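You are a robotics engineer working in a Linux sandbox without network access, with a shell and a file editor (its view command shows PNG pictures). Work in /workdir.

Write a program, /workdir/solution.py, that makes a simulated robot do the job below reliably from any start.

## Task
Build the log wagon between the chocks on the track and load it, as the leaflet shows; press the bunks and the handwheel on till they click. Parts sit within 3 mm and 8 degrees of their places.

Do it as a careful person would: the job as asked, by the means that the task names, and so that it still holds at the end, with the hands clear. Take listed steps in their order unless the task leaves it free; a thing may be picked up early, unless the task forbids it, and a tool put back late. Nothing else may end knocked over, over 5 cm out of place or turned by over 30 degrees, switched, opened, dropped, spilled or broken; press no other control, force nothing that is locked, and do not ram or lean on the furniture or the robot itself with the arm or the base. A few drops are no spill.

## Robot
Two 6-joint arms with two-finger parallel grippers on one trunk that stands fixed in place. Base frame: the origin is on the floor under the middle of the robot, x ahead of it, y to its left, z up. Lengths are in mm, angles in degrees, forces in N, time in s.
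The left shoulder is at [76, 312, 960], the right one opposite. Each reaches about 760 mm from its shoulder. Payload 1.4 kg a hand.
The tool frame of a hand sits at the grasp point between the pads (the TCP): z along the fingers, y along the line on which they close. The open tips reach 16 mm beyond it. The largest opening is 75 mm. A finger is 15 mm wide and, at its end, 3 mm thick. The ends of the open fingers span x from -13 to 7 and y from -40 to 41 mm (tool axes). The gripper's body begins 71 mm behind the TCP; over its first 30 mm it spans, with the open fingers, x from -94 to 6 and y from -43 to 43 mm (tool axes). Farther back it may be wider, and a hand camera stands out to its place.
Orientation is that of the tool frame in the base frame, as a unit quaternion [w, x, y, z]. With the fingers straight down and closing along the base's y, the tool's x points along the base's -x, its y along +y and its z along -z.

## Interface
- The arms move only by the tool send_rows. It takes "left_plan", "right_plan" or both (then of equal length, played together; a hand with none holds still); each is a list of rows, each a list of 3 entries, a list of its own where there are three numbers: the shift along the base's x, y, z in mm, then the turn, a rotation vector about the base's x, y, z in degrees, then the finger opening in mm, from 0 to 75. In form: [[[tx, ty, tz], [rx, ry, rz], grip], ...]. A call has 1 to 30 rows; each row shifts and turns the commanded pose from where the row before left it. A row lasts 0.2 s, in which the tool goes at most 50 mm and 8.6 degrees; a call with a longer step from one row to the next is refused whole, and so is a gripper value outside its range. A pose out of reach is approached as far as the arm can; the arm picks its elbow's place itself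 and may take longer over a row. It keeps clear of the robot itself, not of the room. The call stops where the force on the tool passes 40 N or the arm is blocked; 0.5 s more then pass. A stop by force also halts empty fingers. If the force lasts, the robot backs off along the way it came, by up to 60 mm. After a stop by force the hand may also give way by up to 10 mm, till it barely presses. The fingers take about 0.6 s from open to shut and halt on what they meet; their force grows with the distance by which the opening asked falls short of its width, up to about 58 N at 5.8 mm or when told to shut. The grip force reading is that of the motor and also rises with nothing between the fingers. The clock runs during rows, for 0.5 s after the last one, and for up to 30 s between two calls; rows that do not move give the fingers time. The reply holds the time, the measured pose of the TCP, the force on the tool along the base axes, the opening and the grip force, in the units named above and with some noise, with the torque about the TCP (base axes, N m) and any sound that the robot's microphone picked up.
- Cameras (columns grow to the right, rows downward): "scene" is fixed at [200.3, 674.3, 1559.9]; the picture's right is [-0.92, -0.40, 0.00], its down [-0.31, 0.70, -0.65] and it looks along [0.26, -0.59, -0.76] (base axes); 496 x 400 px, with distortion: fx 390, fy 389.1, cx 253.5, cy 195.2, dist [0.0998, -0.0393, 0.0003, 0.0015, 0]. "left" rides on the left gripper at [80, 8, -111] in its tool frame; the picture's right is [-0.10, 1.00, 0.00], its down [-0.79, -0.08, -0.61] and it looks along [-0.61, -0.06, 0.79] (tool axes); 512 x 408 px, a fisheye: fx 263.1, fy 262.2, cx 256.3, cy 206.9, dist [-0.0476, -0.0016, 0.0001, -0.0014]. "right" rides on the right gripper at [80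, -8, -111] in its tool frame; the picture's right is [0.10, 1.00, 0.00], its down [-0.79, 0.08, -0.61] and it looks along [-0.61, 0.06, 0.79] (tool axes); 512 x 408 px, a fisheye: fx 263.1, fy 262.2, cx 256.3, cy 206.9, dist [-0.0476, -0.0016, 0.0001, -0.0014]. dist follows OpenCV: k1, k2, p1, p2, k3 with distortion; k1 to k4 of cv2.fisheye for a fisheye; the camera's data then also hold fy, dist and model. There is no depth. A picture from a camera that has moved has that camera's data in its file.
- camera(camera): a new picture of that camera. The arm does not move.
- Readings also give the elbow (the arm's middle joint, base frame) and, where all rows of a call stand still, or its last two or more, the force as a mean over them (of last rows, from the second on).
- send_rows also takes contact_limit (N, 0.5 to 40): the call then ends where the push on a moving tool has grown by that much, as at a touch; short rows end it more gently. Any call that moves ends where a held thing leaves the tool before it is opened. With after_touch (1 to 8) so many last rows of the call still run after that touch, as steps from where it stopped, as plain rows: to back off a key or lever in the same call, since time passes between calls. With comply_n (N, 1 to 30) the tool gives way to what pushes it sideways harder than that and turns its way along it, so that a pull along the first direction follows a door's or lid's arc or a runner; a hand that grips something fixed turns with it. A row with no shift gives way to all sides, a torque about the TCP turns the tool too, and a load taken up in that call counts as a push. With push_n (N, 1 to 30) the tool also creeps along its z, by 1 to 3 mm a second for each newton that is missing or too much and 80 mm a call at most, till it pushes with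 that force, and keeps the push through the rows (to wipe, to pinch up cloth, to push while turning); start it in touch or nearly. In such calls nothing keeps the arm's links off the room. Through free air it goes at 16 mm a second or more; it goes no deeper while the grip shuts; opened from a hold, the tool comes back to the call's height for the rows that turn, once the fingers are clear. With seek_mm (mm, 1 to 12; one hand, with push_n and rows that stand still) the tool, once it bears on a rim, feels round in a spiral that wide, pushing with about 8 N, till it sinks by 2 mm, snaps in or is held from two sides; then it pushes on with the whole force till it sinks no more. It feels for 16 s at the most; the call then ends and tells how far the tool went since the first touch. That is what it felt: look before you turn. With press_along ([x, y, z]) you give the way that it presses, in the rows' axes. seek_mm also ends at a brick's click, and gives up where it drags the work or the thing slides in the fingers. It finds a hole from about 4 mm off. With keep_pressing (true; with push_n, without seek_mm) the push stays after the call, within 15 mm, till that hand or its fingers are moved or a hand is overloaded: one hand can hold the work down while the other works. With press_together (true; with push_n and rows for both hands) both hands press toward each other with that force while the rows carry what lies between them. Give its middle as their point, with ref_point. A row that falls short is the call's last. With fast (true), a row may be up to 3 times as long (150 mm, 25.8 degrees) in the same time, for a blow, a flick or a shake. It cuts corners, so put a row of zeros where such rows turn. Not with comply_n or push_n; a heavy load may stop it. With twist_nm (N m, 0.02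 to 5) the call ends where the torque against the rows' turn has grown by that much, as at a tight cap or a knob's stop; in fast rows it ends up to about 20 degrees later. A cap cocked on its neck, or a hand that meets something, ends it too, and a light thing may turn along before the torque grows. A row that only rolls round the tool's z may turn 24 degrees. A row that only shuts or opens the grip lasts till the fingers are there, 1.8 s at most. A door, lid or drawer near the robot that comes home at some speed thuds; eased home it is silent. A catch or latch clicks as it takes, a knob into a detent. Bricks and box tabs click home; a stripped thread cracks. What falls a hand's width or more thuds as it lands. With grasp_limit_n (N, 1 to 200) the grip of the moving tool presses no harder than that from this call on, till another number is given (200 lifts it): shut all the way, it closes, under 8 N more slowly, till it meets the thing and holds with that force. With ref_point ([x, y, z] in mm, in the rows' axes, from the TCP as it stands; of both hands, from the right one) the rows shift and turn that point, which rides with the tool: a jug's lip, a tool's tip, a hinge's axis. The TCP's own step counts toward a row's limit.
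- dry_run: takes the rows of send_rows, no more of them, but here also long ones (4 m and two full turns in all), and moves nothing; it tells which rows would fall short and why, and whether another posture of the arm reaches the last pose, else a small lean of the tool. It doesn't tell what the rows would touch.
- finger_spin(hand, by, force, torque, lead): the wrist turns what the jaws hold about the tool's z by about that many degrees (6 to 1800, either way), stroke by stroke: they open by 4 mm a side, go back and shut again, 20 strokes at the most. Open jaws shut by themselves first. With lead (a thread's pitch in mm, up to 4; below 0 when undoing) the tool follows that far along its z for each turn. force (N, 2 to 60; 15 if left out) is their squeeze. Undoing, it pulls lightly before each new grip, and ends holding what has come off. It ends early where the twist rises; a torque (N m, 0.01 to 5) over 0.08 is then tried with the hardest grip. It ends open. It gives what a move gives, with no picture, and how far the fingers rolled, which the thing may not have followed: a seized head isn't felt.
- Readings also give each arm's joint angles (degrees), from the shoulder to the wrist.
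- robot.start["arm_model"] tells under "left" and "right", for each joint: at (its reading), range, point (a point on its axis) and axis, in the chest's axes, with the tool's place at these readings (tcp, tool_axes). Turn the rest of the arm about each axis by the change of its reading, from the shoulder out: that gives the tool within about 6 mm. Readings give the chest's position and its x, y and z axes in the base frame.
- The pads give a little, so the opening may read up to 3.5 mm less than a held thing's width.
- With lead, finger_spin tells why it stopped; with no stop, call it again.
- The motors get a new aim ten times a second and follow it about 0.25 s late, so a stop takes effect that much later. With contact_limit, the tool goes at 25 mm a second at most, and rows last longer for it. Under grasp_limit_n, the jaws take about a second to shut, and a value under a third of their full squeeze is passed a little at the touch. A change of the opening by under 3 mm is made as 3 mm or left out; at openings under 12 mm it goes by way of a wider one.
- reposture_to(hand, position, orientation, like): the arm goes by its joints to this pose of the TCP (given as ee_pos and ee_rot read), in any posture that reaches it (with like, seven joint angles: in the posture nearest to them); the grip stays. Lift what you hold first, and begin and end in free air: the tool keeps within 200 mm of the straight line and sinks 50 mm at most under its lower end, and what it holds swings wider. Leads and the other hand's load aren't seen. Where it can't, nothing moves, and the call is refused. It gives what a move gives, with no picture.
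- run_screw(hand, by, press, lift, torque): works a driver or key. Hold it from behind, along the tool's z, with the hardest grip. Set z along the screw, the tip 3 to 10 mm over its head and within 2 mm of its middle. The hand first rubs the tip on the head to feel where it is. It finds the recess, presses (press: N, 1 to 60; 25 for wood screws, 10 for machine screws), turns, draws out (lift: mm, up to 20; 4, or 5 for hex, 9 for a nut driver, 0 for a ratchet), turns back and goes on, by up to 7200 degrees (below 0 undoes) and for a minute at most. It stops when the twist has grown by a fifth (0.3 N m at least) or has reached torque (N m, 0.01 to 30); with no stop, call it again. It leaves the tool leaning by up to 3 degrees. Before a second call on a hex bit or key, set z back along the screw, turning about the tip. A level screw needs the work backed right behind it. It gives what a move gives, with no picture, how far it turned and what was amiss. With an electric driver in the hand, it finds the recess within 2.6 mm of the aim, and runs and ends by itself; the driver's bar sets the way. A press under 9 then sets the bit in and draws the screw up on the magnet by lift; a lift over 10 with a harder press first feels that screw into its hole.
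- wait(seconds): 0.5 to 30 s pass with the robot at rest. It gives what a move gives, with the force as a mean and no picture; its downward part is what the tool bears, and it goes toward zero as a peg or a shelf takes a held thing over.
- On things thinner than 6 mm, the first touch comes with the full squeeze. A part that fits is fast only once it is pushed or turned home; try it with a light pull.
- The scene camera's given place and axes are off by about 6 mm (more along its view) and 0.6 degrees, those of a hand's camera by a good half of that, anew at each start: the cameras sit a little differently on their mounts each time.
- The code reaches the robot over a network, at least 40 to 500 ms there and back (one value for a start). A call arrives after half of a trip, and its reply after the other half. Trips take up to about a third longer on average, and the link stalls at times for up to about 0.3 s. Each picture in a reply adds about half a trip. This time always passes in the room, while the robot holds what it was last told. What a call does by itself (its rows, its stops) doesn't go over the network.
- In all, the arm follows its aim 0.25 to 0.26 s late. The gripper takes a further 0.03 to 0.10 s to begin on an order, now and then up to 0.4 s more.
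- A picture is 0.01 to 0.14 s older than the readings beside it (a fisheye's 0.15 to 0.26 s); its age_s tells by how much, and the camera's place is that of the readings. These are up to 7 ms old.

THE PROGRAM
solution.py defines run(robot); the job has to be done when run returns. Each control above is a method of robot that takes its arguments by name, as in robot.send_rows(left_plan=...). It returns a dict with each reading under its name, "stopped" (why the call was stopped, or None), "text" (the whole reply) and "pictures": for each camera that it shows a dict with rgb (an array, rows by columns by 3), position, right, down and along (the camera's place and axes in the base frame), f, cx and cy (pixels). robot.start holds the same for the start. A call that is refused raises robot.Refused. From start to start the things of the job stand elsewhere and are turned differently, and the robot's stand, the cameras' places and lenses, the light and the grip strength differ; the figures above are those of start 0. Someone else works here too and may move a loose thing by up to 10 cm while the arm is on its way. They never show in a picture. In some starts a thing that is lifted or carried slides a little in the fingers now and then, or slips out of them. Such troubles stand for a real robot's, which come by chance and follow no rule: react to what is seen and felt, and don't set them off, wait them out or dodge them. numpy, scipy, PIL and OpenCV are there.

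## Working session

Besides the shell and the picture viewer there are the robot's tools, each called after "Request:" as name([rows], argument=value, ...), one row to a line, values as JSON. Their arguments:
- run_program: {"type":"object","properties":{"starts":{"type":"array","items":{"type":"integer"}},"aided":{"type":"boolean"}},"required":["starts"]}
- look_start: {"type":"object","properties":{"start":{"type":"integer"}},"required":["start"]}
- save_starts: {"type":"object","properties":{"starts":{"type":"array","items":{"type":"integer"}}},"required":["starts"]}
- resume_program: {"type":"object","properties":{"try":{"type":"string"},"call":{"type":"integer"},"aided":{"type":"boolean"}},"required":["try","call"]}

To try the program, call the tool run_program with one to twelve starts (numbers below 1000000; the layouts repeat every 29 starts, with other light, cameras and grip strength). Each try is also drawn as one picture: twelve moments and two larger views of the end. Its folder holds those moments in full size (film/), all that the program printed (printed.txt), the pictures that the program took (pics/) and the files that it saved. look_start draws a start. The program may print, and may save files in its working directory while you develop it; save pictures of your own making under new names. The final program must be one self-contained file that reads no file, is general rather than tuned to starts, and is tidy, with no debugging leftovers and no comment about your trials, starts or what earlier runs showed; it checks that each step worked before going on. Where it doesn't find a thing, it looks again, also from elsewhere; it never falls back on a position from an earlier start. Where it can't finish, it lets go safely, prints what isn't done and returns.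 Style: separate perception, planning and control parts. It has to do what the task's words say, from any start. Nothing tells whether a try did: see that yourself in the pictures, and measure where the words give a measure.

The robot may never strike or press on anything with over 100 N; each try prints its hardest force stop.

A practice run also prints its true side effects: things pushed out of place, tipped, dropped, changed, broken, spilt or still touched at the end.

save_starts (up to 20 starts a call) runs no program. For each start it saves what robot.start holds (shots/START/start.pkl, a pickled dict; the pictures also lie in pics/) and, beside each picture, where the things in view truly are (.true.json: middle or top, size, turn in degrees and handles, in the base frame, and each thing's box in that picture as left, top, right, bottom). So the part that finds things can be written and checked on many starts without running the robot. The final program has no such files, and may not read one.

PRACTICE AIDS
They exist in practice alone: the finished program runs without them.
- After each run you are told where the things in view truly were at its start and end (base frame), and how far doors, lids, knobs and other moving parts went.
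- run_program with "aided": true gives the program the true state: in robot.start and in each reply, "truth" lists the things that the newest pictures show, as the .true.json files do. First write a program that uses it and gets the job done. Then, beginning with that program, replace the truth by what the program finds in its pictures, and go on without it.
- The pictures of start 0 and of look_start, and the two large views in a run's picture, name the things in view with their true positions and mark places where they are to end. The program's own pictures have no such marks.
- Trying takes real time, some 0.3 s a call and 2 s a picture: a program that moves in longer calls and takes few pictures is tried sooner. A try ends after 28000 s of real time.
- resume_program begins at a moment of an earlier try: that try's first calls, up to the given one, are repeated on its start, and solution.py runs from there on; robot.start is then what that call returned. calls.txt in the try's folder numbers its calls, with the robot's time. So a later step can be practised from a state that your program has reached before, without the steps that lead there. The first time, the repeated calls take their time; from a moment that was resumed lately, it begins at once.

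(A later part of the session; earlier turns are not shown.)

```bash
cd /workdir; cat src/40_paths.py src/42_grasps.py
```

```text
# ======================================================================================================
# Planning: room for the arm
# ======================================================================================================

DOWN = np.diag([-1.0, 1.0, -1.0])
ARMS_APART = 26.0
PARKED = np.array([-28.0, 5, 104, 60, 90, 0])
PLINTH = box((-200, 166), both_ways(440), (0, 908))


def finger_spheres():
    """Rows of (x, distance from the pad's plane, z, radius, margin) that fill a finger."""
    rows, z = [], Fingers.Z[-1] - 1.2
    while z > Fingers.Z[0]:
        radius = np.interp(z, Fingers.Z, Fingers.THICK) / 2
        front, back = Fingers.FRONT - radius, np.interp(z, Fingers.Z, Fingers.BACK) + radius
        margin = np.interp(z, (-40, 8), (2.5, 0.5))
        rows += [(x, radius, z, radius, margin) for x in np.linspace(back, front, int((front - back) / radius / 2) + 2)]
        z -= 1.7 * radius
    return np.array(rows)


FINGER_SPHERES = finger_spheres()


class Arm:
    """An arm as the planner sees it: true joint angles, in the mat's coordinates."""

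    def __init__(self, start, side):
        self.side = side
        self.kinematics = Kinematics(start, side)
        self.calibration = Calibration(self.kinematics)

    @property
    def origin(self):
        return self.calibration.state[Calibration.ORIGIN]

    @property
    def mount(self):
        return self.calibration.mount

    @property
    def base(self):
        return self.kinematics.points[0] + self.origin

    def solve(self, tools):
        return self.kinematics.solve(pose(-self.origin) @ tools)

    def forward(self, q):
        return pose(self.origin) @ self.kinematics.forward(q)

    def spare(self, q):
        return self.kinematics.spare(q - self.calibration.state[:6] * [0, 0, 0, 1, 1, 1])

    def spheres(self, q, opening):
        """Spheres that fill the arm at an array of postures: centres, radii, and the margins they want."""
        tool, points, axes = self.kinematics.chain(q)
        fingers = [FINGER_SPHERES * [1, side, 1, 1, 1] + [0, side * opening / 2, 0, 0, 0] for side in SIDES]
        lens = self.mount[:3, 3]
        body = [(x, y, -80, 13, 2) for x in np.linspace(-82, -6, 4) for y in np.linspace(-34, 34, 5)]
        body += [(-44, 0, z, 33, 4) for z in (-110, -135, -160)] + [(-80, 0, -102, 20, 3)]
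        body += [(*p, 6, 3) for p in np.linspace((-5, 0, -125), lens - 12 * self.mount[:3, 2], 7)[:-1]]
        body += [(*lens - 12 * self.mount[:3, 2], 17, 2)]
        hand = np.concatenate([*fingers, body])
        centres = hand[:, :3] @ tool[..., :3, :3].swapaxes(-1, -2) + tool[..., None, :3, 3]
        links = [points[..., a, :] + share * (points[..., a + 1, :] - points[..., a, :])
                 for a in (1, 2) for share in np.linspace(0.2, 1, 5)]
        links += [points[..., 4, :], points[..., 4, :] - 30 * axes[..., 4, :]]
        return (np.concatenate([centres, np.stack(links, -2)], -2) + self.origin,
                np.r_[hand[:, 3], [44] * 10, 36, 36], np.r_[hand[:, 4], [8] * 12])

    def solids(self, q, opening):
        """The arm as an obstacle for the other one."""
        tool, points, axes = self.kinematics.chain(q)
        hand = union([Fingers(opening).body, box((-95, 8), both_ways(max(opening / 2 + 26, 47)), (-95, -60)),
                      cylinder((-44, 0, -90), (-44, 0, -200), 34),
                      box((-20, 104), self.mount[1, 3] + np.array([-16, 16]), (-138, -100))])
        links = [cylinder(points[k] - 40 * unit(points[k + 1] - points[k]),
                          points[k + 1] + 40 * unit(points[k + 1] - points[k]), 45) for k in (1, 2)]
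        links.append(cylinder(points[4] + 30 * axes[4], points[4] - 70 * axes[4], 36))
        return (hand.at(tool) + union(links)).at(pose(self.origin))

    def own_room(self, q):
        """Room between the hand and the robot's plinth and upper arm, which the robot judges by its readings."""
        tool, points, axes = self.kinematics.chain(q - self.calibration.state[:6])
        hand = np.array([(-44, 0, -110, 37), (-44, 0, -160, 37), (-80, 0, -102, 23), (0, 0, -20, 45), (0, 0, -70, 40),
                         (*self.mount[:3, 3] - 12 * self.mount[:3, 2], 19)])
        centres = hand[:, :3] @ tool[:, :3, :3].swapaxes(1, 2) + tool[:, None, :3, 3]
        centres = np.concatenate([centres, points[:, 3:5], (points[:, 4] - 30 * axes[:, 4])[:, None]], 1)
        shoulder, link = points[:, 1:2], points[:, 2:3] - points[:, 1:2]
        along = np.clip(((centres - shoulder) * link).sum(2) / (link * link).sum(2), -0.2, 1)
        to_link = np.linalg.norm(centres - shoulder - along[..., None] * link, axis=2) - 58
        to_plinth = PLINTH.distance(centres.reshape(-1, 3)).reshape(len(q), -1)
        return (np.minimum(to_link, to_plinth) - np.r_[hand[:, 3], 52, 44, 44]).min(1)

    def clearance(self, q, opening, obstacles, load=None):
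        """Room (mm) beyond the margins, for each of a list of postures; load is points in the tool's axes."""
        centres, radii, margins = self.spheres(q, opening)
        need = radii + margins
        room = self.own_room(q)
        room[room >= 0] = 30.0
        if load is not None:
            tools = self.forward(q)
            centres = np.concatenate([centres, load @ tools[:, :3, :3].swapaxes(1, 2) + tools[:, None, :3, 3]], 1)
            need = np.r_[need, np.zeros(len(load))]
        low, high = centres.min(0), centres.max(0)
        for group in np.array_split(np.argsort(need), 4):
            a, b = low[group].min(0), high[group].max(0)
            near = obstacles.near((a + b) / 2, np.linalg.norm(b - a) / 2 + need[group].max() + 30)
            distance = near.distance(centres[:, group].reshape(-1, 3)).reshape(len(q), -1)
            room = np.minimum(room, (distance - need[group]).min(1))
        return room


def plan_path(arm, start, goal, opening, obstacles, load=None, roundabout=True):
    """Postures that lead from start to goal with room to spare, or None."""
    ends, sway = np.array([start, goal]), np.array([1, 1, 0.7, 0.5, 0.5, 0.4])
    end_room = arm.clearance(ends, opening, obstacles, load)
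    end_tools = arm.forward(ends)

    def roomy(q):
        away = np.linalg.norm(arm.forward(q)[:, None, :3, 3] - end_tools[:, :3, 3], axis=2)
        need = np.minimum((np.minimum(end_room, 0.5 * end_room) - 0.5 + 0.15 * away).min(1), 14)
        return arm.clearance(q, opening, obstacles, load) >= need

    def free(a, b):
        q = np.linspace(a, b, int(np.abs((b - a) * sway).max() / 1.5) + 2)
        return all(roomy(part).all() for part in (q[::5], q))

    if free(start, goal):
        return [goal]
    lifts = np.pad([(-4, -2, 4), (-9, 0, 4), (-16, 5, 4), (-25, 16, 0), (-38, 32, 0), (-55, 50, 0)], ((0, 0), (1, 2)))
    nodes = np.concatenate([*ends[:, None] + lifts, *(arm.solve(pose(height * EZ) @ end_tools) for height in (25, 60, 120))])
    scatter = np.random.default_rng(0).normal(size=(160, 6)) * np.linspace(4, 22, 160)[:, None] / sway
    for vias in (nodes, np.r_[nodes, np.resize(np.r_[ends, ends, nodes[4:8]], scatter.shape) + scatter])[:1 + roundabout]:
        vias = vias[(arm.spare(vias) > -3) & (vias[:, 2] < 150)]
        route = shortest_route(np.concatenate([ends, vias[roomy(vias)] if len(vias) else vias]), sway, free)
        if route is not None:
            return route
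    return None


def shortest_route(nodes, scale, free):
    """The nodes after the first on the shortest free way to the second, or None; legs are judged only when needed."""
    lengths = np.linalg.norm((nodes[:, None] - nodes) * scale, axis=2) + 3
    judged = {}
    for _ in range(300):
        before = csgraph.dijkstra(lengths, indices=1, return_predecessors=True)[1]
        if before[0] < 0:
            break
        route = [0]
        while route[-1] != 1:
            route.append(before[route[-1]])
        for a, b in zip(route, route[1:]):
            if (a, b) not in judged:
                judged[a, b] = judged[b, a] = free(nodes[a], nodes[b])
            if not judged[a, b]:
                lengths[a, b] = lengths[b, a] = 0
                break
        else:
            return list(nodes[route[1:]])
    return None


def parked(arm, room):
    """A posture in which the arm is folded up and swung as far aside as the room allows."""
    postures = PARKED + np.outer(np.arange(0, 41, 5), np.eye(6)[0])
    return postures[np.argmax(arm.clearance(postures, 75, room) > 12)]


def plan_views(arm, target, opening, obstacles, distance, elevation, azimuths=(0,), fault=None):
    """Postures from which the camera sees the target from about one of those ways, the best first.

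    Azimuth 0 is from the shoulder. fault tells what else speaks against a place of the camera."""
    bearing = np.degrees(np.arctan2(*(target - arm.base)[1::-1]))
    tools, costs = [], []
    asides = sorted({azimuth + aside for azimuth in azimuths for aside in (0, -20, 20, -40, 40)})
    slopes = [slope for slope in elevation - np.array([0, 10, 20, 32, -10, -20]) if 14 < slope < 86]
    for far, slope, aside in itertools.product((1.0, 1.17, 1.33, 1.5, 1.9, 2.4), slopes, asides):
        heading = about(EZ, bearing + aside)
        eye = target - far * distance * heading @ about(EY, slope) @ EX
        cost = 6 * (far - 1) + ((slope - elevation) / 16) ** 2 + (np.abs(aside - np.array(azimuths)).min() / 35) ** 2
        cost += fault(eye) if fault else 0
        for off in (12, 22, 32):
            rot = heading @ about(EY, slope - off - np.degrees(np.arcsin(arm.mount[2, 2]))) @ DOWN
            tools.append(pose(eye - rot @ arm.mount[:3, 3], rot))
            costs.append(cost + ((off - 22) / 16) ** 2)
    q = arm.solve(np.array(tools))
    order = np.argsort(costs + (np.maximum(q[:, 0] - 45, 0) / 12) ** 2)
    order = order[(arm.spare(q[order]) > 8) & (q[order, 2] < 140)]
    for batch in np.array_split(order, len(order) // 12 + 1) if len(order) else ():
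        yield from q[batch[(arm.clearance(q[batch], opening, obstacles) > 12) & (arm.own_room(q[batch]) > 8)]]
# ======================================================================================================
# Planning: grasps, and the way of a part to its place
# ======================================================================================================

HOVER = 28.0
DETOUR = 2.0
Site = collections.namedtuple("Site", "pose obstacles gap final", defaults=[False])
Hold = collections.namedtuple("Hold", "cost grip tool opening")
Transfer = collections.namedtuple("Transfer", "cost arm take put stage", defaults=[None])


def stretch_cost(arm, tools, leeway):
    """What it costs to have the tool at each pose and a little above it; infinite out of reach."""
    low, high = (arm.solve(pose(height * EZ) @ tools) for height in (0, 18))
    spare = np.minimum(arm.spare(low), arm.spare(high))
    inward = np.maximum(low[:, 0] - 45, 0)
    beyond = np.maximum(-2 - spare, inward - 22).clip(0)
    return np.where(beyond <= leeway, (np.maximum(16 - spare, 0) / 9) ** 2 + (inward / 12) ** 2 + 3 * beyond, np.inf)


class Holds:
    """All ways for one arm to hold a part at a site; their room is worked out only when it is asked for.

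    The tool's poses that have been tried in vain cost more. Leeway eases the demands on room and reach."""

    def __init__(self, arm, kind, site, ways, tried=(), leeway=0.0):
        self.arm, self.kind, self.site, self.ways, self.need = arm, kind, site, ways, -leeway
        tilts = kind.tilts if site.final else {}
        stances = site.pose @ np.array([*kind.symmetries, *tilts.values()])
        self.tools = stances @ np.reshape([grip.pose for grip in ways], (-1, 1, 4, 4))
        self.costs = np.full(self.tools.shape[:2], np.inf)
        upright = self.tools[..., 2, 2] < -0.3
        if upright.any():
            roll = np.degrees(np.arcsin(np.abs(self.tools[upright][:, 2, 1])))
            self.costs[upright] = stretch_cost(arm, self.tools[upright], 1.5 * leeway) + (roll / 22) ** 2
        self.costs += np.r_[np.zeros(len(kind.symmetries)), (np.array(list(tilts)) / 3) ** 2]
        for tool in tried:
            self.costs += 3 * np.exp(-(((self.tools - tool) / [0.3, 0.3, 0.3, 25]) ** 2).sum((2, 3)))
        self.least = self.costs.min(1)
        self.obstacles = site.obstacles + kind.shape.body.at(site.pose)
        self.known = {}

    def best(self, k):
        """The best hold with the k-th grip, or None."""
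        if k not in self.known:
            self.known[k] = self._search(k)
        return self.known[k]

    def offers(self, limit=np.inf, fitting=False):
        """Whether there is a hold that costs less than the limit."""
        return any(self.least[k] + self.ways[k].cost < limit and self.best(k) and self.best(k).cost + self.ways[k].cost < limit
                   for k in np.argsort(self.least) if self.ways[k].fitting or not fitting)

    def _search(self, k):
        order = np.argsort(self.costs[k])[:16]
        order = order[np.isfinite(self.costs[k, order])]
        grip, found = self.ways[k], None
        if not len(order):
            return None
        for play in {self.site.gap, min(self.site.gap, 3.5), 2.0}:
            opening, tools = max(min(grip.width + 2 * play, 75), 12.5), self.tools[k, order]
            costs = self.costs[k, order] + 0.3 * (self.site.gap - play) + (play < 3)
            if found is not None and costs.min() > found.cost:
                continue
            rooms = self.arm.clearance(self.arm.solve(tools), opening, self.obstacles)
            costs += (np.maximum(2.5 - rooms, 0) / 2) ** 2 + 4 * np.maximum(-rooms, 0)
            for j in np.argsort(costs):
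                if rooms[j] < self.need or found is not None and costs[j] > found.cost:
                    continue
                way = [shifted(tools[j], way_out(tools[j]) * height) for height in (7, 15, HOVER)]
                if self.arm.clearance(self.arm.solve(np.array(way)), opening, self.obstacles).min() >= self.need:
                    found = Hold(costs[j], grip, tools[j], opening)
        return found


def pairings(takes, puts, fitting):
    """The least that each grip of each arm can cost at two sites, as (cost, grip's number, holds, holds)."""
    return [(cost, k, take, put) for take in takes for put in puts if take.arm is put.arm
            for k, cost in enumerate(take.least + put.least + [grip.cost for grip in take.ways])
            if cost < np.inf and (take.ways[k].fitting or not fitting)]


def best_transfer(options, limit=np.inf):
    """The cheapest of the pairings that has room at both sites, or None."""
    best = None
    for least, k, takes, puts in sorted(options, key=lambda option: option[0]):
        if least >= limit:
            break
        if puts.best(k) and takes.best(k):
            cost = takes.ways[k].cost + takes.best(k).cost + puts.best(k).cost
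            if cost < limit:
                best, limit = Transfer(cost, takes.arm, takes.best(k), puts.best(k)), cost
    return best


def stages(kind, spots, obstacles):
    """Ways to set a part down on the mat at one of the spots, clear of the obstacles."""
    for spot, rest in itertools.product(spots, kind.rests):
        seen = []
        for yaw in range(0, 360, 30):
            released, settled = (flat_pose(*spot, MAT_Z, yaw) @ t for t in rest)
            if all(gap(kind.nearest(released, other), other)[1] > 5 for other in seen):
                seen.append(released)
                if obstacles.distance(apply(settled, kind.shape.skin)).min() > 14:
                    yield Rest(released, settled)


def as_it_lies(part):
    """The part's kind with rough grips, which pinch it whichever way it is turned, and with its present rest."""
    kind, hull = copy.copy(part.kind), apply(part.pose, part.kind.shape.hull) - part.centre
    kind.symmetries, kind.axis, kind.grips = np.eye(4)[None], None, []
    kind.rests = [Rest(kind.lying(part.pose[:3, :3], 2), kind.lying(part.pose[:3, :3]))]
    for closing in turns(EZ, np.radians(range(0, 360, 15))) @ EY:
        low, high = np.sort(hull @ closing)[[0, -1]]
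        middle = part.centre + closing * (low + high) / 2
        points = middle + np.outer((0, 2.5, 4.5), EZ)
        ways = grips(high - low, closing, -EZ, points, LEANS, fitting=False, cost=(high - low) / 10)
        kind.grips += [grip._replace(pose=inverse(part.pose) @ grip.pose, rough=True) for grip in ways if grip.width < 62]
    return kind


class Route:
    """Plans how a part gets from where it lies to its place: at once, or by way of the mat."""

    def __init__(self, arms, part, kind, goal, scene, tried):
        self.arms, self.part, self.kind, self.scene, self.tried = arms, part, kind, scene, tried
        self.obstacles = scene.room + scene.solids(part)
        self.takes, self.puts = self.holds(part.pose, 8), [] if goal is None else self.holds(goal, 4, True)

    def holds(self, t, play, final=False):
        site = Site(t, self.obstacles, play, final)
        return [Holds(arm, self.kind, site, self.kind.grips, self.tried, 1.0 * final) for arm in self.arms]

    def stages(self, topple):
        found = stages(self.kind, self.scene.free_spots(self.part), self.scene.solids(self.part))
        return [stage for stage in found if topple or np.array_equal(*stage)]

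    def direct(self, limit=np.inf):
        return best_transfer(pairings(self.takes, self.puts, True), limit)

    def staged(self, limit=np.inf):
        """The first transfer of the best way by the mat, with the cost of both."""
        options, best = [], None
        for stage in self.stages(False) if self.can_put(limit) and self.can_take() else ():
            holds = self.holds(stage.settled, 6)
            legs = pairings(self.takes, holds, False), pairings(holds, self.puts, True)
            if all(legs):
                options.append(([min(option[0] for option in leg) for leg in legs], legs, stage))
        for least, legs, stage in sorted(options, key=lambda option: sum(option[0]))[:24]:
            first = sum(least) < limit and best_transfer(legs[0], limit - least[1])
            second = first and best_transfer(legs[1], limit - first.cost)
            if second:
                best = first._replace(cost=first.cost + second.cost, stage=stage)
                limit = best.cost - 0.5
        return best

    def can_take(self):
        return any(takes.offers() for takes in self.takes)

    def can_put(self, limit=np.inf):
        return any(puts.offers(limit, True) for puts in self.puts)

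    def nearer(self):
        """A transfer to the mat that leaves the part more upright, or else just in the open."""
        options = []
        for stage in self.stages(True) if self.can_take() else ():
            leg = pairings(self.takes, self.holds(stage.released, 3), False)
            if leg:
                options.append((min(option[0] for option in leg) + 12 * (1 - stage.settled[2, 2]), leg, stage))
        for _, leg, stage in sorted(options, key=lambda option: option[0])[:40]:
            first = best_transfer(leg)
            if first:
                return first._replace(stage=stage)
        return None


def plan_release(arm, part, width, t, obstacles, final=False):
    """How an arm can have the part that it holds at a pose and let go of it there, or None."""
    return Holds(arm, part.kind, Site(t, obstacles, 7, final), [Grip(inverse(part.own), width, 0.0, True)], leeway=2.6).best(0)


def plan_putting_away(arm, part, width, scene):
    """A stage on which an arm can let go of the part that it holds: upright, or else just as it is held."""
    spots, others = scene.free_spots(part), scene.solids(part)
    options = sorted(stages(part.kind, spots, others), key=lambda stage: -stage.released[2, 2])
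    options += [Rest(*[flat_pose(*spot, MAT_Z) @ part.kind.lying(part.pose[:3, :3], 5)] * 2) for spot in spots]
    holds = ((plan_release(arm, part, width, stage.released, scene.room + others), stage) for stage in options)
    best = min(itertools.islice((pair for pair in holds if pair[0]), 6), key=lambda pair: pair[0].cost, default=None)
```

```bash
cd /workdir; cat src/60_worker.py src/61_search.py
```

```text
# ======================================================================================================
# Control: looking and moving with both arms
# ======================================================================================================

class Worker:
    """Both hands, in the scene that they see."""

    def __init__(self, robot):
        self.link, self.scene = Link(robot), Scene()
        self.left, self.right = self.hands = self.link.hands = [Hand(self.link, side) for side in ("left", "right")]

    def other(self, hand):
        return self.right if hand is self.left else self.left

    def obstacles(self, hand, *but):
        return self.scene.room + self.scene.solids(hand.held, *but) + self.other(hand).solids.grown(ARMS_APART)

    def snap(self, hand):
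        """A new picture, taken at rest and placed by the mat's grid."""
        for _ in range(3):
            view = View(self.link.call("camera", camera=hand.side)["pictures"][hand.side], hand.lens, hand.opening)
            if gap(view.pose, hand.kinematics.forward(hand.motors) @ hand.nominal_mount)[0] < 4:
                break
            self.link.call("wait", seconds=0.5)
        view.read, view.screens = hand.read, self.other(hand).solids
        if hand.mount_support < 0.7 and not hand.held:
            mount, share = measure_mount(view, hand.nominal_mount)
            if share > hand.mount_support:
                hand.calibration.mount, hand.mount_support = mount, share
        view.mount = hand.calibration.mount
        expected, covariance = hand.calibration.expect(view.read)
        self.scene.origin = register(view, expected, covariance, self.scene.origin)
        if view.share and np.trace(covariance[:2, :2]) > 25:
            self.scene.pick_square(view)
        self.scene.views.append(view)
        return view

    def look(self, hands, spreads=None, expected=None):
        """Takes a picture with each hand and fits the given things anew. Gives those that should show but don't."""
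        views = {hand: self.snap(hand) for hand in hands}
        shots = list(views.values())
        for hand, view in views.items():
            if hand.held:
                hand.held.carrier, hand.held.own = view, inverse(view.mount) @ hand.held.own
        if min(view.share for view in shots) < 0.8 or not spreads:
            self.scene.adjust({}, shots)
        priors, missing = {}, []
        for thing, spread in (spreads or {}).items():
            fit, prior = self.scene.follow(thing, shots, spread, (expected or {}).get(thing, ()))
            if fit.support > LOOKS[thing.kind].least - 0.1:
                thing.pose, thing.lost, priors[thing] = fit.pose, False, prior
            elif self.scene.shows(thing, shots):
                missing.append(thing)
        self.fits = self.scene.adjust(priors, shots) if priors else {}
        for hand, view in views.items():
            hand.calibration.learn(view.read, view.pose, view.covariance)
            if hand.held:
                hand.held.carrier, hand.held.own = hand, view.mount @ hand.held.own
        return missing

    def see(self, hands, spreads, expected=None):
        """As look, but each of the things has to show."""
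        missing = self.look(hands, spreads, expected)
        for thing in missing:
            thing.doubted = True
        if missing:
            raise Trouble(f"the {missing[0].kind.name} is not where it was")

    def go(self, hand, posture):
        route = plan_path(hand.arm, hand.posture, posture, hand.opening, self.obstacles(hand), hand.load)
        if route is None:
            raise Trouble(f"no free way for the {hand.side} arm")
        hand.swing(route)

    def park(self, hand):
        posture = parked(hand.arm, self.scene.room)
        if np.abs(hand.posture - posture).max() > 6:
            self.go(hand, posture)

    def face(self, hand, target, distance, elevation, azimuths=(0,), extra=Solids(), fault=None):
        """Brings the hand's camera to see a point; tells whether it could."""
        obstacles = self.obstacles(hand)
        postures = plan_views(hand.arm, np.array(target, float), hand.opening, obstacles + extra, distance, elevation, azimuths, fault)
        postures = list(itertools.islice(postures, 8))
        for k, posture in enumerate(postures + postures[:2]):
            route = plan_path(hand.arm, hand.posture, posture, hand.opening, obstacles, roundabout=k >= len(postures))
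            if route:
                hand.swing(route)
                return True
        return False

    def grasp(self, hand, thing, hold):
        """Shuts the fingers on a thing."""
        grip, spread = inverse(thing.pose) @ hold.tool, SEATED if thing.carrier else RESTING

        def tool_at(height):
            tool = thing.pose @ grip
            return shifted(tool, way_out(tool) * height)

        hand.set_opening(hold.opening)
        self.go(hand, hand.arm.solve(tool_at(HOVER)))
        self.see([hand], {thing: spread})
        hand.line(tool_at(16), 4)
        hand.line(tool_at(5), 3)
        self.see([hand], {thing: spread})
        hand.glide(PAD, apply(tool_at(0), PAD), 1.5)
        opening = hand.set_opening(0)
        if not (hand.grips if hold.grip.rough else -4.0 < opening - hold.grip.width < 1.0):
            thing.doubted = True
            raise Trouble(f"the fingers shut to {opening:.0f} mm on the {thing.kind.name}")
        aside = apply(inverse(hand.tool) @ tool_at(0), PAD)[1]
        thing.pose = shifted(thing.pose, -aside * hand.tool[:3, 1])

    def take(self, hand, thing, hold):
        """Grasps a thing and lifts it clear."""
        self.grasp(hand, thing, hold)
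        if not hold.grip.rough:
            self.look([hand], {thing: GRASPED})
        thing.mount_on(hand)
        hand.held = thing
        hand.rise(thing.kind.depth + 16)
        if not hold.grip.rough:
            self.see([hand], {thing: IN_HAND})

    def let_go(self, hand, opening):
        hand.held = None
        hand.set_opening(opening)
        hand.rise(HOVER)

    def set_down(self, hand, stage):
        """Sets the held part down on the mat."""
        part = hand.held
        hold = plan_release(hand.arm, part, hand.opening + 1.5, stage.released, self.scene.room + self.scene.solids(part))
        if hold is None:
            raise Trouble(f"the {part.kind.name} can't be set down with this grip")
        part.own = inverse(hold.tool) @ stage.released
        self.go(hand, hand.arm.solve(shifted(hold.tool, 24 * EZ)))
        self.look([hand], {part: IN_HAND})
        hand.line(shifted(stage.released, 6 * EZ) @ inverse(part.own), 3)
        self.look([hand], {part: IN_HAND})
        hand.glide(apply(part.own, part.kind.centre), apply(stage.released, part.kind.centre) + 0.3 * EZ, 1.3, 3)
        part.mount_on(None)
        self.let_go(hand, hold.opening)
        part.pose = shifted(stage.settled, (part.centre - apply(stage.settled, part.kind.centre)) * [1, 1, 0])
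        part.doubted = bool(self.look([hand], {part: RESTING})) or not np.array_equal(*stage)

    def withdraw(self, hand):
        """Takes a hand up from what it was at when its work broke off."""
        part = hand.held
        if part and not hand.grips:
            hand.held, part.doubted = None, True
            part.mount_on(None)
            part.pose = flat_pose(*part.centre[:2], MAT_Z) @ part.kind.lying(part.pose[:3, :3])
        elif hand.grips and not part:
            hand.set_opening(hand.opening + 10)
        if hand.arm.clearance(hand.posture[None], hand.opening, self.obstacles(hand), hand.load)[0] < 10:
            hand.rise(HOVER)

    def put_away(self, hand):
        stage = plan_putting_away(hand.arm, hand.held, hand.opening + 1.5, self.scene)
        if stage is None:
            raise Trouble(f"there is no room to set the {hand.held.kind.name} down")
        self.park(self.other(hand))
        self.set_down(hand, stage)

    def touch(self, hand, touch, thing):
        """Stands the shut fingertips on a thing."""
        point, spread = apply(inverse(thing.pose) @ touch.tool, touch.tip), SEATED if thing.carrier else RESTING

        def tool_at(height):
            return shifted(touch.tool, apply(thing.pose, point) - apply(touch.tool, touch.tip) + height * EZ)

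        hand.set_opening(0)
        self.go(hand, hand.arm.solve(tool_at(18)))
        self.see([hand], {thing: spread})
        hand.line(tool_at(7), 3)
        self.look([hand], {thing: spread})
        hand.glide(touch.tip, apply(tool_at(0.5), touch.tip), 1.3)

    def press(self, hand, steadying=()):
        """Presses ever harder with what a hand grips till there is a click, and lets off again.

        Other hands, each with a point of its tool, steady the work meanwhile. The jolt of the click may stop the arm."""
        clicks, force = self.link.clicks, 0.0
        with contextlib.suppress(Trouble):
            while self.link.clicks == clicks and force < 36 and np.linalg.norm(hand.force) < 34:
                force += np.clip((35 - np.linalg.norm(hand.force)) / 2, 2, 6)
                for helper, tip in steadying:
                    helper.bear(tip, 3 + 0.6 * force)
                hand.bear(PAD, force)
        for presser, tip in ((hand, PAD), *steadying):
            presser.bear(tip, 0)

    def rake(self, hand, part):
        """Pushes a part with the stake that the hand holds, stroke by stroke, till it is easy to take."""
        stake, scene = hand.held, self.scene

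        def tool_for(t, height=0.0):
            return shifted(t, height * EZ) @ inverse(stake.own)

        for _ in range(20):
            others, planned = scene.solids(part, stake), part.centre
            stroke = plan_stroke(hand.arm, part, stake.own, scene.room, others)
            if stroke is None or easy_to_take(hand.arm, part, scene.room + others):
                return
            self.go(hand, hand.arm.solve(tool_for(stroke.first, 16)))
            self.see([hand], {part: RESTING, stake: IN_HAND})
            if np.linalg.norm(part.centre - planned) < 2:
                hand.line(tool_for(stroke.first, 5), 3)
                hand.glide(apply(stake.own, RAKE_TIP), apply(stroke.first, RAKE_TIP), 1.5)
                hand.line(tool_for(stroke.last), 3)
                hand.rise(16)
                part.pose = shifted(part.pose, stroke.shift)
                self.see([hand], {part: PUSHED})
# ======================================================================================================
# Control: looking for things
# ======================================================================================================

SURE = 0.06


class Searcher(Worker):
    """Takes the cameras to where things may be, till it has found them."""

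    KIT = {FRAME_BOARD: 1, FRAME: 1, STAKE: 4, COUPLER: 2, HANDWHEEL: 1, LOG_BOARD: 1, LOG: 3, BUNK: 2, WHEELSET: 2}
    # Where things are sought first, as corners of a region about the track's middle.
    LEFT, RIGHT = ((-240, 130), (300, 420)), ((-240, -470), (150, -100))
    TABLE = ((-250, -520), (320, 520))

    def survey(self):
        """Finds the track, the leaflet behind it and the kit on both sides."""
        scene = self.scene
        self.glance(self.left, ((390, 200, 0, 5), (400, 90, -15, 10), (430, 130, -20, 28), (430, 330, 10, 25)))
        if not self.gather(TRACK, 1, np.array([(330, -150), (700, 280)])):
            raise Trouble("the track was not found")
        self.right.calibration.share_origin(self.left.calibration)
        self.glance(self.right, ((390, -130, 10, 5), (400, -20, 20, 10), (420, -260, 0, 20)))
        track = scene.of(TRACK)[0]
        seen_by_both = refine(TRACK, track.pose, best_views(scene.views, track.centre), Solids())
        track.pose = TRACK.nearest(seen_by_both.pose, flat_pose(0, 0, 0, -90))
        scene.map_wall()
        if not self.gather(LEAFLET, 1, self.region(((190, -200), (290, 80)))):
            raise Trouble("the leaflet was not found")
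        scene.headroom = 88
        self.scan(self.region(((-160, 0), (-140, 0))), ((0, 65),), 2)
        scene.map_mat()
        for corners, ways, kinds in ((self.LEFT, ((0, 68), (-55, 52), (55, 52)), list(self.KIT)[:5]),
                                     (self.RIGHT, ((35, 62), (-40, 60)), list(self.KIT)[5:])):
            scene.views.clear()
            self.scan(self.region(corners), ways)
            for kind in kinds:
                hints = [board.pose @ hole for board in scene.of(FRAME_BOARD) for hole in stake_holes() if kind is STAKE]
                self.gather(kind, self.KIT[kind], self.region(corners), hints)
        scene.headroom = 0
        scene.views.clear()

    def glance(self, hand, spots):
        """First pictures from high up, from which an arm learns how it truly stands."""
        for x, y, yaw, lean in spots:
            self.go(hand, hand.arm.solve(pose((x, y, 900), about(EZ, yaw) @ about(EY, -lean) @ DOWN)))
            self.look([hand])
        self.park(hand)

    def region(self, corners):
        return self.scene.of(TRACK)[0].pose[:2, 3] + corners

    def scan(self, corners, ways, hands=1, distance=240, height=755):
        """Takes pictures of a region with the nearest empty hands, from each (azimuth, elevation)."""
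        counts = np.maximum(np.round(np.ptp(corners, axis=0) / 200), 1)
        spots = np.array(list(itertools.product(*(low + (high - low) * (np.arange(count) + 0.5) / count
                                                  for low, high, count in zip(*corners, counts)))))
        empty = [hand for hand in self.hands if hand.calibration.begun and not hand.held]
        away = np.array([np.linalg.norm(spots - hand.arm.base[:2], axis=1) for hand in empty])
        for hand, own in zip(empty, away):
            for spot in spots[(own == away.min(0)) | (own < 640) & (hands > 1)]:
                self.park(self.other(hand))
                for azimuth, elevation in ways:
                    if self.face(hand, (*spot, height), distance, elevation, (azimuth,)):
                        self.look([hand])

    def seek(self, kind, count, corners, hints=(), top=MAT_Z + 12, but=(), margin=0.0):
        """The poses of up to so many things of a kind; it looks again from elsewhere if need be."""
        found, top = [], MAT_Z if kind in LANDMARKS else top

        def find_more(hints):
            others = self.scene.solids(*but) + union(kind.shape.body.at(t) for t in found)
            more, doubtful = find(kind, list(self.scene.views), (*corners[0], MAT_Z), (*corners[1], top),
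                                  count - len(found), others, hints, margin)
            found.extend(more)
            return doubtful

        if hints:
            find_more(hints)
        for ways in (((-30, 75), (60, 45)), ((20, 50), (-70, 45)), ()):
            doubtful = find_more(()) if len(found) < count else []
            if len(found) == count or not ways:
                return found
            for spot in doubtful[:2]:
                self.scan(np.array([spot[:2]] * 2), ways, 1, 170 + min(kind.radius, 110), spot[2])
            if not doubtful or ways[0][0] > 0:
                self.scan(corners, ways[:1])

    def gather(self, kind, count, corners, hints=()):
        """Adds things of a kind to the scene; tells whether there were so many. One that has toppled needs a closer look."""
        found = [Thing(kind, t) for t in self.seek(kind, count, corners, hints)]
        for thing in found:
            thing.doubted = len(kind.rests) > 1 and thing.pose[2, 2] < 0.8
        self.scene.things += found
        return len(found) == count

    def inspect(self, thing):
        """The pose of a thing that is still about where it was, from close pictures; or None."""
        scene, kind = self.scene, thing.kind
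        scene.views.clear()
        self.scan(np.array([thing.centre[:2]] * 2), ((0, 68), (-60, 45), (60, 45)), 1 + bool(thing.carrier),
                  170 + min(kind.radius, 90), thing.centre[2])
        views = best_views(scene.views, thing.centre)
        if thing.carrier and views:
            fit = scene.follow(thing, views, LET_GO)[0]
            if fit.support > LOOKS[kind].least:
                return fit.pose
        others, low, high = scene.solids(thing), thing.centre - 40, thing.centre + 40
        for hints in ([thing.pose], ()):
            for t in find(kind, list(scene.views), (*low[:2], MAT_Z), high, 1, others, hints, SURE)[0]:
                return t
        return None

    def search(self, kind, lost=None):
        """The pose of a missing thing: round where it was last, or else anywhere on the table; or None."""
        scene, table = self.scene, self.region(self.TABLE)
        wagon = self.region(((-60, -150), (60, 150)))
        regions = [lost.centre[:2] + np.array([[-reach], [reach]]) for reach in (125, 230) if lost]
        regions += [self.region(corners) for corners in (self.LEFT, self.RIGHT, ((-240, -140), (150, 160)))]
        scene.headroom = 60
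        try:
            found = lost and self.inspect(lost)
            for k, corners in enumerate(np.clip(regions, *table) if found is None else ()):
                near = bool(lost) and k == 0
                scene.views.clear()
                self.scan(corners, ((0, 70), (-55, 50), (55, 50)) if near else ((-35, 62), (35, 62)), 1 + near, 240 + 40 * near)
                top = MAT_Z + (105 if ((corners[0] < wagon[1]) & (corners[1] > wagon[0])).all() else 30)
                for t in self.seek(kind, 1, corners, (), top, [lost] * bool(lost), SURE):
                    return t
            return found
        finally:
            scene.headroom = 0
```

```bash
cd /workdir; cat src/50_hand.py src/24_scene.py src/43_pushes.py
```

```text
# ======================================================================================================
# Control: driving one arm
# ======================================================================================================

class Trouble(Exception):
    """A step did not work."""


class Link:
    """The robot, with its latest readings. A stop sets the aims of both hands to where they are."""

    def __init__(self, robot):
        self.robot, self.reading, self.hands = robot, robot.start, []
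        self.clicks, self.popped = 0, False

    def call(self, name, **arguments):
        try:
            reply = getattr(self.robot, name)(**arguments)
        except self.robot.Refused as refusal:
            raise Trouble(f"{name} was refused: {refusal}") from refusal
        if "left_ee_pos" in reply:
            self.reading = reply
        for hand in self.hands if reply.get("stopped") else ():
            hand.forget_aim()
        heard = reply["text"].partition("heard:")[2].partition("\n")[0]
        self.clicks += "snap" in heard or "click" in heard
        self.popped |= "pop" in heard
        return reply


class Hand:
    """Moves an arm to true poses.

    A joint follows its motor with some play, and the motor trails its aim by its friction, so each joint
    is led by both. The aims are kept with a slow offset in them; a quicker one fades as the arm moves.
    Under a load the motors give way, by so many degrees to the newton metre."""

    PLAY = np.array([0.15, 0.055, 0.0, 0.0, 0.11, 0.06])
    TRAIL = np.array([0.08, 0.28, 0.13, 0.58, 0.6, 0.58])
    GIVE = np.array([0.2, 0.19, 0.19, 4.9, 5.0, 5.0])

    def __init__(self, link, side):
        self.link, self.side = link, side
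        self.arm = Arm(link.reading, side)
        self.kinematics, self.calibration = self.arm.kinematics, self.arm.calibration
        self.forget_aim()
        self.last_joints = self.motors
        self.asked_opening = min(self.opening, 75.0)
        self.held, self.carrier = None, None
        picture = link.reading["pictures"][side]
        self.lens, self.mount_support = Lens(picture), 0.4
        self.nominal_mount = self.calibration.mount = inverse(self.read) @ View(picture, self.lens, self.opening).pose

    @property
    def motors(self):
        return self.kinematics.solve(read_pose(self.link.reading, self.side))

    @property
    def joints(self):
        motors = self.motors
        self.last_joints = np.clip(self.last_joints, motors - self.PLAY, motors + self.PLAY)
        return self.last_joints

    @property
    def read(self):
        return self.kinematics.forward(self.joints)

    @property
    def tool(self):
        return self.calibration.tool(self.read)

    pose = tool

    @property
    def solids(self):
        return self.arm.solids(self.posture, self.opening)

    @property
    def load(self):
        return None if self.held is None else apply(self.held.own, self.held.kind.shape.skin)

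    @property
    def posture(self):
        return self.arm.solve(self.tool)

    @property
    def opening(self):
        return self.link.reading[self.side + "_opening"]

    @property
    def grips(self):
        """Whether the fingers are shut on something."""
        return self.asked_opening == 0 and self.opening > 1.5

    @property
    def force(self):
        return np.array(self.link.reading[self.side + "_wrist_force"])

    def joints_for(self, tool):
        return self.kinematics.solve(self.calibration.reading_for(tool))

    def rows(self, aims):
        """Rows that take the commanded pose through these joint angles."""
        poses, rows = self.kinematics.forward(np.array([self.aim, *aims])), []
        for a, b in zip(poses, poses[1:]):
            count = int((np.array(gap(a, b)) / (45, 8.2)).max()) + 1
            step = difference(b, a) / count
            rows += [[step[:3].tolist(), np.degrees(step[3:]).tolist(), self.asked_opening]] * count
        return rows

    def send(self, rows, **options):
        return self.link.call("send_rows", **{self.side + "_plan": rows}, **options)

    def move(self, rows):
        reply = self.send(rows)
        if reply["stopped"] or "out of reach" in reply["text"]:
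            self.forget_aim()
            raise Trouble(f"the {self.side} arm was stopped: {reply['stopped'] or 'out of reach'}")

    def still(self, count=1):
        return [[[0.0] * 3, [0.0] * 3, self.asked_opening]] * count

    def forget_aim(self):
        self.aim, self.wander, self.strain = self.motors, np.zeros(6), np.zeros(6)

    def follow(self, path, learn=True):
        """Leads the joints through a list of angles."""
        path, before, first_motors, slack = np.array(path), self.joints, self.motors, self.PLAY + self.TRAIL
        lead, aims = np.clip(self.aim + self.wander - before, -slack, slack), []
        for q, step in zip(path, np.diff(path, axis=0, prepend=before[None])):
            share = np.clip(np.abs(step) / (0.3 * slack), 0, 1)
            lead = share * np.sign(step) * slack + (1 - share) * lead
            aims.append(q + lead)
        points = self.kinematics.forward(np.array([self.aim + self.wander, *aims]))[:, :3, 3]
        length = np.linalg.norm(np.diff(points, axis=0), axis=1).sum()
        self.wander = self.wander * np.exp(-length / 9)
        aims = self.kinematics.within(aims - self.wander)
        rows = self.rows(aims) + self.still()
        for first in range(0, len(rows), 30):
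            self.move(rows[first:first + 30])
        self.aim = aims[-1]
        for q in path:
            self.last_joints = np.where(np.abs(q - path[-1]) > 1.5 * slack, q, self.last_joints)
        if learn:
            self._learn_aim(first_motors, lead, length)

    def _learn_aim(self, before, lead, length):
        """A motor that has moved tells where its aim lies; one that stuck, that it lies near."""
        now, believed = self.motors, self.aim + self.wander
        slid = (np.abs(now - before) > 0.04) & ((length < 30) | (np.abs(lead) > 0.8 * self.TRAIL))
        way = np.sign(now - before if length < 30 else lead)
        surprise = np.where(slid, now + way * self.TRAIL, np.clip(believed, now - self.TRAIL, now + self.TRAIL)) - believed
        size = gap(self.kinematics.forward(believed + surprise), self.kinematics.forward(believed))[0]
        lasting = max(np.interp(length, (20, 150), (0.15, 0.6)), np.interp(size, (2, 6), (0.15, 0.8)))
        self.aim = self.aim + lasting * surprise
        self.wander = self.wander + (1 - lasting) * np.array([0.6, 0.3, 0.6, 0.1, 0, 0]) * surprise

    def swing(self, route):
        """Goes through true postures by the joints, gently when it carries something."""
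        q, stride = self.posture, (14, 5) if self.held else (32, 6.2)
        error = self.joints - q
        final = self.joints_for(self.arm.forward(route[-1])) - route[-1]
        path = []
        for goal in route:
            count = int(np.abs(goal - q).max() / 6) + 1
            while np.abs(goal - q).max() > 0.01:
                leg = np.linspace(q, goal, count + 1)
                poses = self.kinematics.forward(leg)
                if (np.array([gap(a, b) for a, b in zip(poses, poses[1:])]) < stride).all():
                    path += list(leg[1:])
                    break
                count += 1 + count // 5
            q = goal
        if len(path) > 1:
            path.insert(-1, 0.7 * path[-1] + 0.3 * path[-2])
        if path:
            self.follow(np.array(path) + np.linspace(error, final, len(path) + 1)[1:])

    def line(self, tool, step=12.0, learn=True):
        """Goes straight to a true pose."""
        first, last = self.read, self.calibration.reading_for(tool)
        length, angle = gap(last, first)
        count = int(max(length / step, angle / 4)) + 1
        poses = [nudged(first, difference(last, first) * (k + 1) / count) for k in range(count)]
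        self.follow(self.kinematics.solve(np.array(poses)), learn)

    def rise(self, height):
        """Goes up from what it has touched: straight up, but for open fingers, which slide out along their pads."""
        self.line(shifted(self.tool, height * (way_out(self.tool) if self.asked_opening else EZ)), 6, learn=False)

    def shift(self, step):
        """Shifts the commanded pose, with no lead."""
        aim = self.kinematics.within(self.kinematics.solve(shifted(self.kinematics.forward(self.aim), step)))
        self.move(self.rows([aim]) + self.still())
        self.aim = aim

    def bear(self, point, force):
        """Presses straight down with a point of the tool, by leading each joint as far as it gives under that force."""
        tool, points, axes = self.kinematics.chain(self.motors)
        strain = -force * self.GIVE * np.cross(axes, apply(tool, point) - points)[:, 2] / 1000
        count = 2 + int(np.abs(strain - self.strain).max() / 2)
        aims = self.kinematics.within(self.aim + np.linspace(0, strain - self.strain, count + 1)[1:])
        self.move(self.rows(aims) + self.still(2))
        self.aim, self.strain = aims[-1], self.strain + aims[-1] - self.aim

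    def feel_in(self):
        """Feels round with what it holds till that sinks in, and takes the strain off again."""
        self.send(self.still(3), push_n=10, press_along=[0, 0, -1], seek_mm=3)
        self.send(self.still(10), push_n=1.5, press_along=[0, 0, -1])
        self.forget_aim()

    def steer(self, aside):
        """A small step of the command that takes a point of the tool towards a level shift."""
        out = (self.tool[:3, 3] - self.arm.base) * [1, 1, 0]
        sweep = np.radians(np.cross(self.kinematics.axes[0], out))
        swing = aside @ unit(sweep)
        idle = np.sign(swing) * self.PLAY[0] - (self.motors - self.joints)[0]
        return 0.45 * aside / max(np.linalg.norm(aside) / 2.5, 1) + 0.6 * idle * sweep * (abs(swing) > 0.35)

    def glide(self, point, goal, pace=1.0, push=4.0):
        """Comes down steadily until a point of the tool is at the goal's height, steering it to the goal.

        Gives the height left, if the hand is held up though it is led lower by push."""
        led = height = (apply(self.tool, point) - goal)[2]
        while height > 0.3 and height - led < push + 5 * (self.force[2] < 1.5):
            step = min(pace, height + 0.3)
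            self.shift(self.steer((goal - apply(self.tool, point)) * [1, 1, 0]) - step * EZ)
            height = (apply(self.tool, point) - goal)[2]
            led = min(led - step + 0.08, height)
        return height

    def set_opening(self, opening):
        self.asked_opening = float(np.clip(opening, 0, 75))
        self.send(self.still(2))
        return self.opening
# ======================================================================================================
# Perception: what is known of the room
# ======================================================================================================

FIXED = (0.15, 0.15, 0.15, 0.05, 0.05, 0.05)
RESTING = (3, 3, 0.7, 1.5, 1.5, 6)
SEATED = (1.0, 1.0, 0.5, 0.5, 0.5, 1.0)
GRASPED = (0.8, 0.8, 0.4, 1.5, 1.0, 3)
IN_HAND = (0.25, 0.4, 0.7, 1.0, 0.8, 1.0)
SLID = (1.5, 0.5, 5, 2, 10, 2)
LET_GO = (2.5, 2.5, 2, 4, 4, 5)
PUSHED = (5, 5, 0.7, 1.5, 1.5, 14)


def staying(first, prior):
    """A merit for fits that slightly favours those near a first pose."""
    return lambda fit: fit.support - min(0.002 * difference(fit.pose, first) @ prior @ difference(fit.pose, first), 0.05)


class Scene:
    """The things, the latest views of them, and the parts of the room that the arms keep out of."""

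    def __init__(self):
        self.things, self.views, self.origin = [], collections.deque(maxlen=16), None
        self.mat, self.headroom, self.wall = np.zeros((0, 3)), 108.0, -440.0

    @property
    def room(self):
        """The table with some headroom above it, the wall to its right, and all that may hold a leaflet not yet found."""
        room = box((150, 1500), (-1200, 1200), (600, MAT_Z + self.headroom)) + box((-500, 1500), (-1500, self.wall), (0, 1800))
        return room if self.of(LEAFLET) else room + box((570, 1500), (-300, 330), (600, 1050))

    def of(self, *kinds):
        return [thing for thing in self.things if thing.kind in kinds]

    def solids(self, *but):
        """The solids of all things but these and what rides on them."""
        return union(thing.solids for thing in self.things if not any(thing.rides_on(other) for other in but))

    def screens(self, thing):
        return union(other.solids for other in self.things if other is not thing).near(thing.centre, 240)

    def shows(self, thing, views):
        """Whether one of the views shows a fair part of a thing."""
        return any(len(visible_lines(thing.kind.shape, thing.pose, view, self.screens(thing))[0]) > 15 for view in views)

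    def bare_mat(self, xs, ys):
        """A grid of spots about the track's middle, and which of them the views show as bare mat."""
        x, y = self.of(TRACK)[0].pose[:2, 3]
        grid = np.stack(np.meshgrid(x + xs, y + ys, [MAT_Z]), -1)[:, :, 0]
        return grid, evidence(list(self.views), grid.reshape(-1, 3), "mat")[0].reshape(grid.shape[:2]) > 0.3

    def map_wall(self):
        """The wall stands just beyond where the mat is last seen."""
        grid, bare = self.bare_mat(np.arange(-220, 200, 10), np.arange(-900, -300, 5))
        self.wall = grid[bare.mean(1) > 0.15, 0, 1].min(initial=self.wall + 12) - 12

    def map_mat(self):
        """Notes the spots before the track round which the views show bare mat."""
        grid, bare = self.bare_mat(np.arange(-300, -50, 10), np.arange(-220, 221, 10))
        self.mat = grid[ndimage.distance_transform_edt(np.pad(ndimage.binary_closing(bare), 1))[1:-1, 1:-1] >= 4]

    def free_spots(self, part, count=7):
        """Some spots of bare mat, well apart from all things but this one."""
        room = self.solids(part).distance(self.mat)
        spots = self.mat[room > min(0.6 * room.max(initial=0), 0.5 * part.kind.radius + 35)]
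        return [spots.mean(0)[:2], *thinned(spots, count - 1)[:, :2]] if len(spots) else []

    def pick_square(self, view):
        """Moves a view by whole squares of the mat's grid, which all look alike, to where it fits the track."""
        def merit(step):
            fits = (fit_shape(TRACK.shape, shifted(track.pose, -step), [view], spread_prior(RESTING)) for track in self.of(TRACK))
            return sum(fit.support + 0.3 * paint_score(TRACK, fit.pose, [view]) for fit in fits) - 0.04 * step.any()

        view.pose = shifted(view.pose, max(GRID * np.array(list(itertools.product((0, -1, 1), (0, -1, 1), [0]))), key=merit))

    def adjust(self, priors, views):
        """Fits the things and the views together, with the help of the landmarks that the views show."""
        landmarks = [thing for thing in self.of(*LANDMARKS)
                     if min(thing.solids.distance(np.array([view.pose[:3, 3] for view in views]))) < 260]
        priors = {thing: spread_prior(FIXED) for thing in landmarks} | priors
        return adjust(priors, views, {thing: self.screens(thing) for thing in priors}) if priors else {}

    def follow(self, thing, views, spread, expected=()):
        """The best fit of a thing near where it was, and the prior that holds it there.

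        Where it may be expected, it is taken to be unless that fits worse."""
        if spread is IN_HAND:
            return self.follow_held(thing, views)
        prior, screens, first = spread_prior(spread), self.screens(thing), thing.pose
        loose = np.array(spread) * [1, 1, 1, *[np.pi / 180] * 3] * (np.array(spread) >= [2, 2, 2, 4, 4, 4])
        guesses = [first, *slides(thing.kind, first, (0.1, 0.2, 0.35) if thing.kind is LOG and loose.any() else ())]
        guesses += [nudged(first, size * step) for step in np.diag(loose) if step.any() for size in (-2.5, -1, 1, 2.5)]
        fit = best_fit(thing.kind.shape, guesses, views, prior, screens, staying(first, prior), first)
        if len(expected) and (loose.any() or fit.support < 0.75):
            other = best_fit(thing.kind.shape, expected, views, spread_prior(SEATED), screens, lambda fit: fit.support)
            if other.support > fit.support - 0.08 * loose.any():
                return other, spread_prior(SEATED)
        return fit, prior

    def take_along(self, place):
        """Moves the landmark under a place along with the part that has left it, if the views bear that out."""
        landmark, part, kept = place.below.part, place.part, place.part.pose
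        along = part.kind.nearest(kept, place.over()) @ inverse(place.own)
        guess = flat_pose(*along[:2, 3], landmark.pose[2, 3], yaw_of(along))
        landmark.pose = self.follow(landmark, best_views(self.views, part.centre), FIXED, [guess])[0].pose
        part.pose = kept

    def follow_held(self, thing, views):
        """As follow. A thing is taken to keep its place in the fingers unless it fits clearly better slid or swung."""
        tool, first, screens = thing.carrier.tool, thing.pose, self.screens(thing)
        closing, up, pad = tool[:3, 1], way_out(tool), pose(apply(tool, PAD))
        grip = pose(pad[:3, 3] - first[:3, 3], np.array([np.cross(closing, up), closing, up]).T)
        firm, loose = spread_prior(IN_HAND, grip), spread_prior(SLID, grip)
        kept = fit_shape(thing.kind.shape, first, views, firm, screens=screens)
        if kept.support > 0.8:
            return kept, firm
        swung = [pad @ spun(closing, angle) @ inverse(pad) @ first for angle in (0, -5, 5, -12, 12, -25, 25)]
        guesses = [shifted(t, -drop * up) for t in swung for drop in (0, 4, 9)]
        guesses += [shifted(first, grip[:3, :3] @ step) for step in ((-3, 0, 0), (3, 0, 0), (0, 0, 3), (0, 0, 7))]
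        slid = best_fit(thing.kind.shape, guesses, views, loose, screens, staying(first, loose), first)
        return (slid, firm) if slid.support > kept.support + 0.07 else (kept, firm)
# ======================================================================================================
# Planning: steadying the wagon with the shut fingertips
# ======================================================================================================

TIP_CORNERS = np.array([(x, y, 16.0) for x in (-4.5, 6.5) for y in (-2.4, 2.4)])
Touch = collections.namedtuple("Touch", "cost arm tool tip")


def touches(arm, point, yaws, leans, rolls, corners=TIP_CORNERS):
    """Ways to stand the lowest of some corners of the tool on a point, the most upright and least stretched first."""
    bearing = np.degrees(np.arctan2(*(point - arm.base)[1::-1]))
    yaw, lean, roll = np.radians(np.array(list(itertools.product(bearing + np.array(yaws), leans, rolls))).T)
    tools = np.tile(np.eye(4), (len(yaw), 1, 1))
    tools[:, :3, :3] = turns(EZ, yaw) @ turns(EY, -lean) @ DOWN @ turns(EZ, roll)
    heights = tools[:, 2, :3] @ corners.T
    weights = np.exp(heights.min(1, keepdims=True) - heights)
    tips = weights / weights.sum(1, keepdims=True) @ corners
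    tools[:, :3, 3] = point - np.einsum("nij,nj->ni", tools[:, :3, :3], tips)
    q = arm.solve(tools)
    spare = arm.spare(q)
    costs = (lean / 0.45) ** 2 + (np.maximum(16 - spare, 0) / 9) ** 2 + (np.maximum(q[:, 0] - 45, 0) / 12) ** 2
    return [Touch(costs[k], arm, tools[k], tips[k]) for k in np.argsort(costs) if spare[k] > -3 and q[k, 0] < 67]


def first_roomy(options, obstacles, shifts, need, opening=0.0, load=None):
    """The first of the touches that has room with its tool at each of these shifts, or None."""
    for first in range(0, len(options), 60):
        left = options[first:first + 60]
        for shift in shifts:
            if left:
                arm = left[0].arm
                q = arm.solve(pose(shift) @ np.array([touch.tool for touch in left]))
                fine = (arm.clearance(q, opening, obstacles, load) > need) & (arm.spare(q) > -4)
                left = list(itertools.compress(left, fine))
        if left:
            return left[0]
    return None


def plan_touch(arm, point, obstacles):
    """How the shut fingertips can bear straight down on a point; or None."""
    options = touches(arm, point, range(-180, 180, 30), range(0, 51, 10), range(-180, 180, 20))
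    return first_roomy(options, obstacles, np.outer((4, 12, HOVER), EZ), 2)


def top_of(solids, point):
    """The highest point of the solids over a point, or None."""
    points = point + np.outer(np.arange(45, -10, -0.5), EZ)
    return next(iter(points[solids.distance(points) < 0]), None)


def plan_snapping(arm, other, place, scene):
    """How one arm holds the part in a place, and how the other's fingertips bear on the wagon's other half; or None."""
    part, solids = place.part, scene.solids()
    ways = [grip for grip in part.kind.grips if grip.fitting]
    holds = Holds(arm, part.kind, Site(part.pose, scene.room + solids, 5), ways, leeway=1.0)
    spots = apply(place.below.part.pose, [(-np.sign(place.own[0, 3]) * x, 0, DECK_Z) for x in (AXLE_X, 22)])
    for hold in sorted(filter(None, map(holds.best, range(len(ways)))), key=lambda hold: hold.cost + hold.grip.cost)[:6]:
        pressing = union(arm.solids(arm.solve(shifted(hold.tool, height * EZ)), hold.opening) for height in (0, HOVER))
        for spot in spots:
            touch = plan_touch(other, top_of(solids, spot), scene.room + solids + pressing.grown(ARMS_APART))
            if touch:
                return hold, touch
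    return None
```

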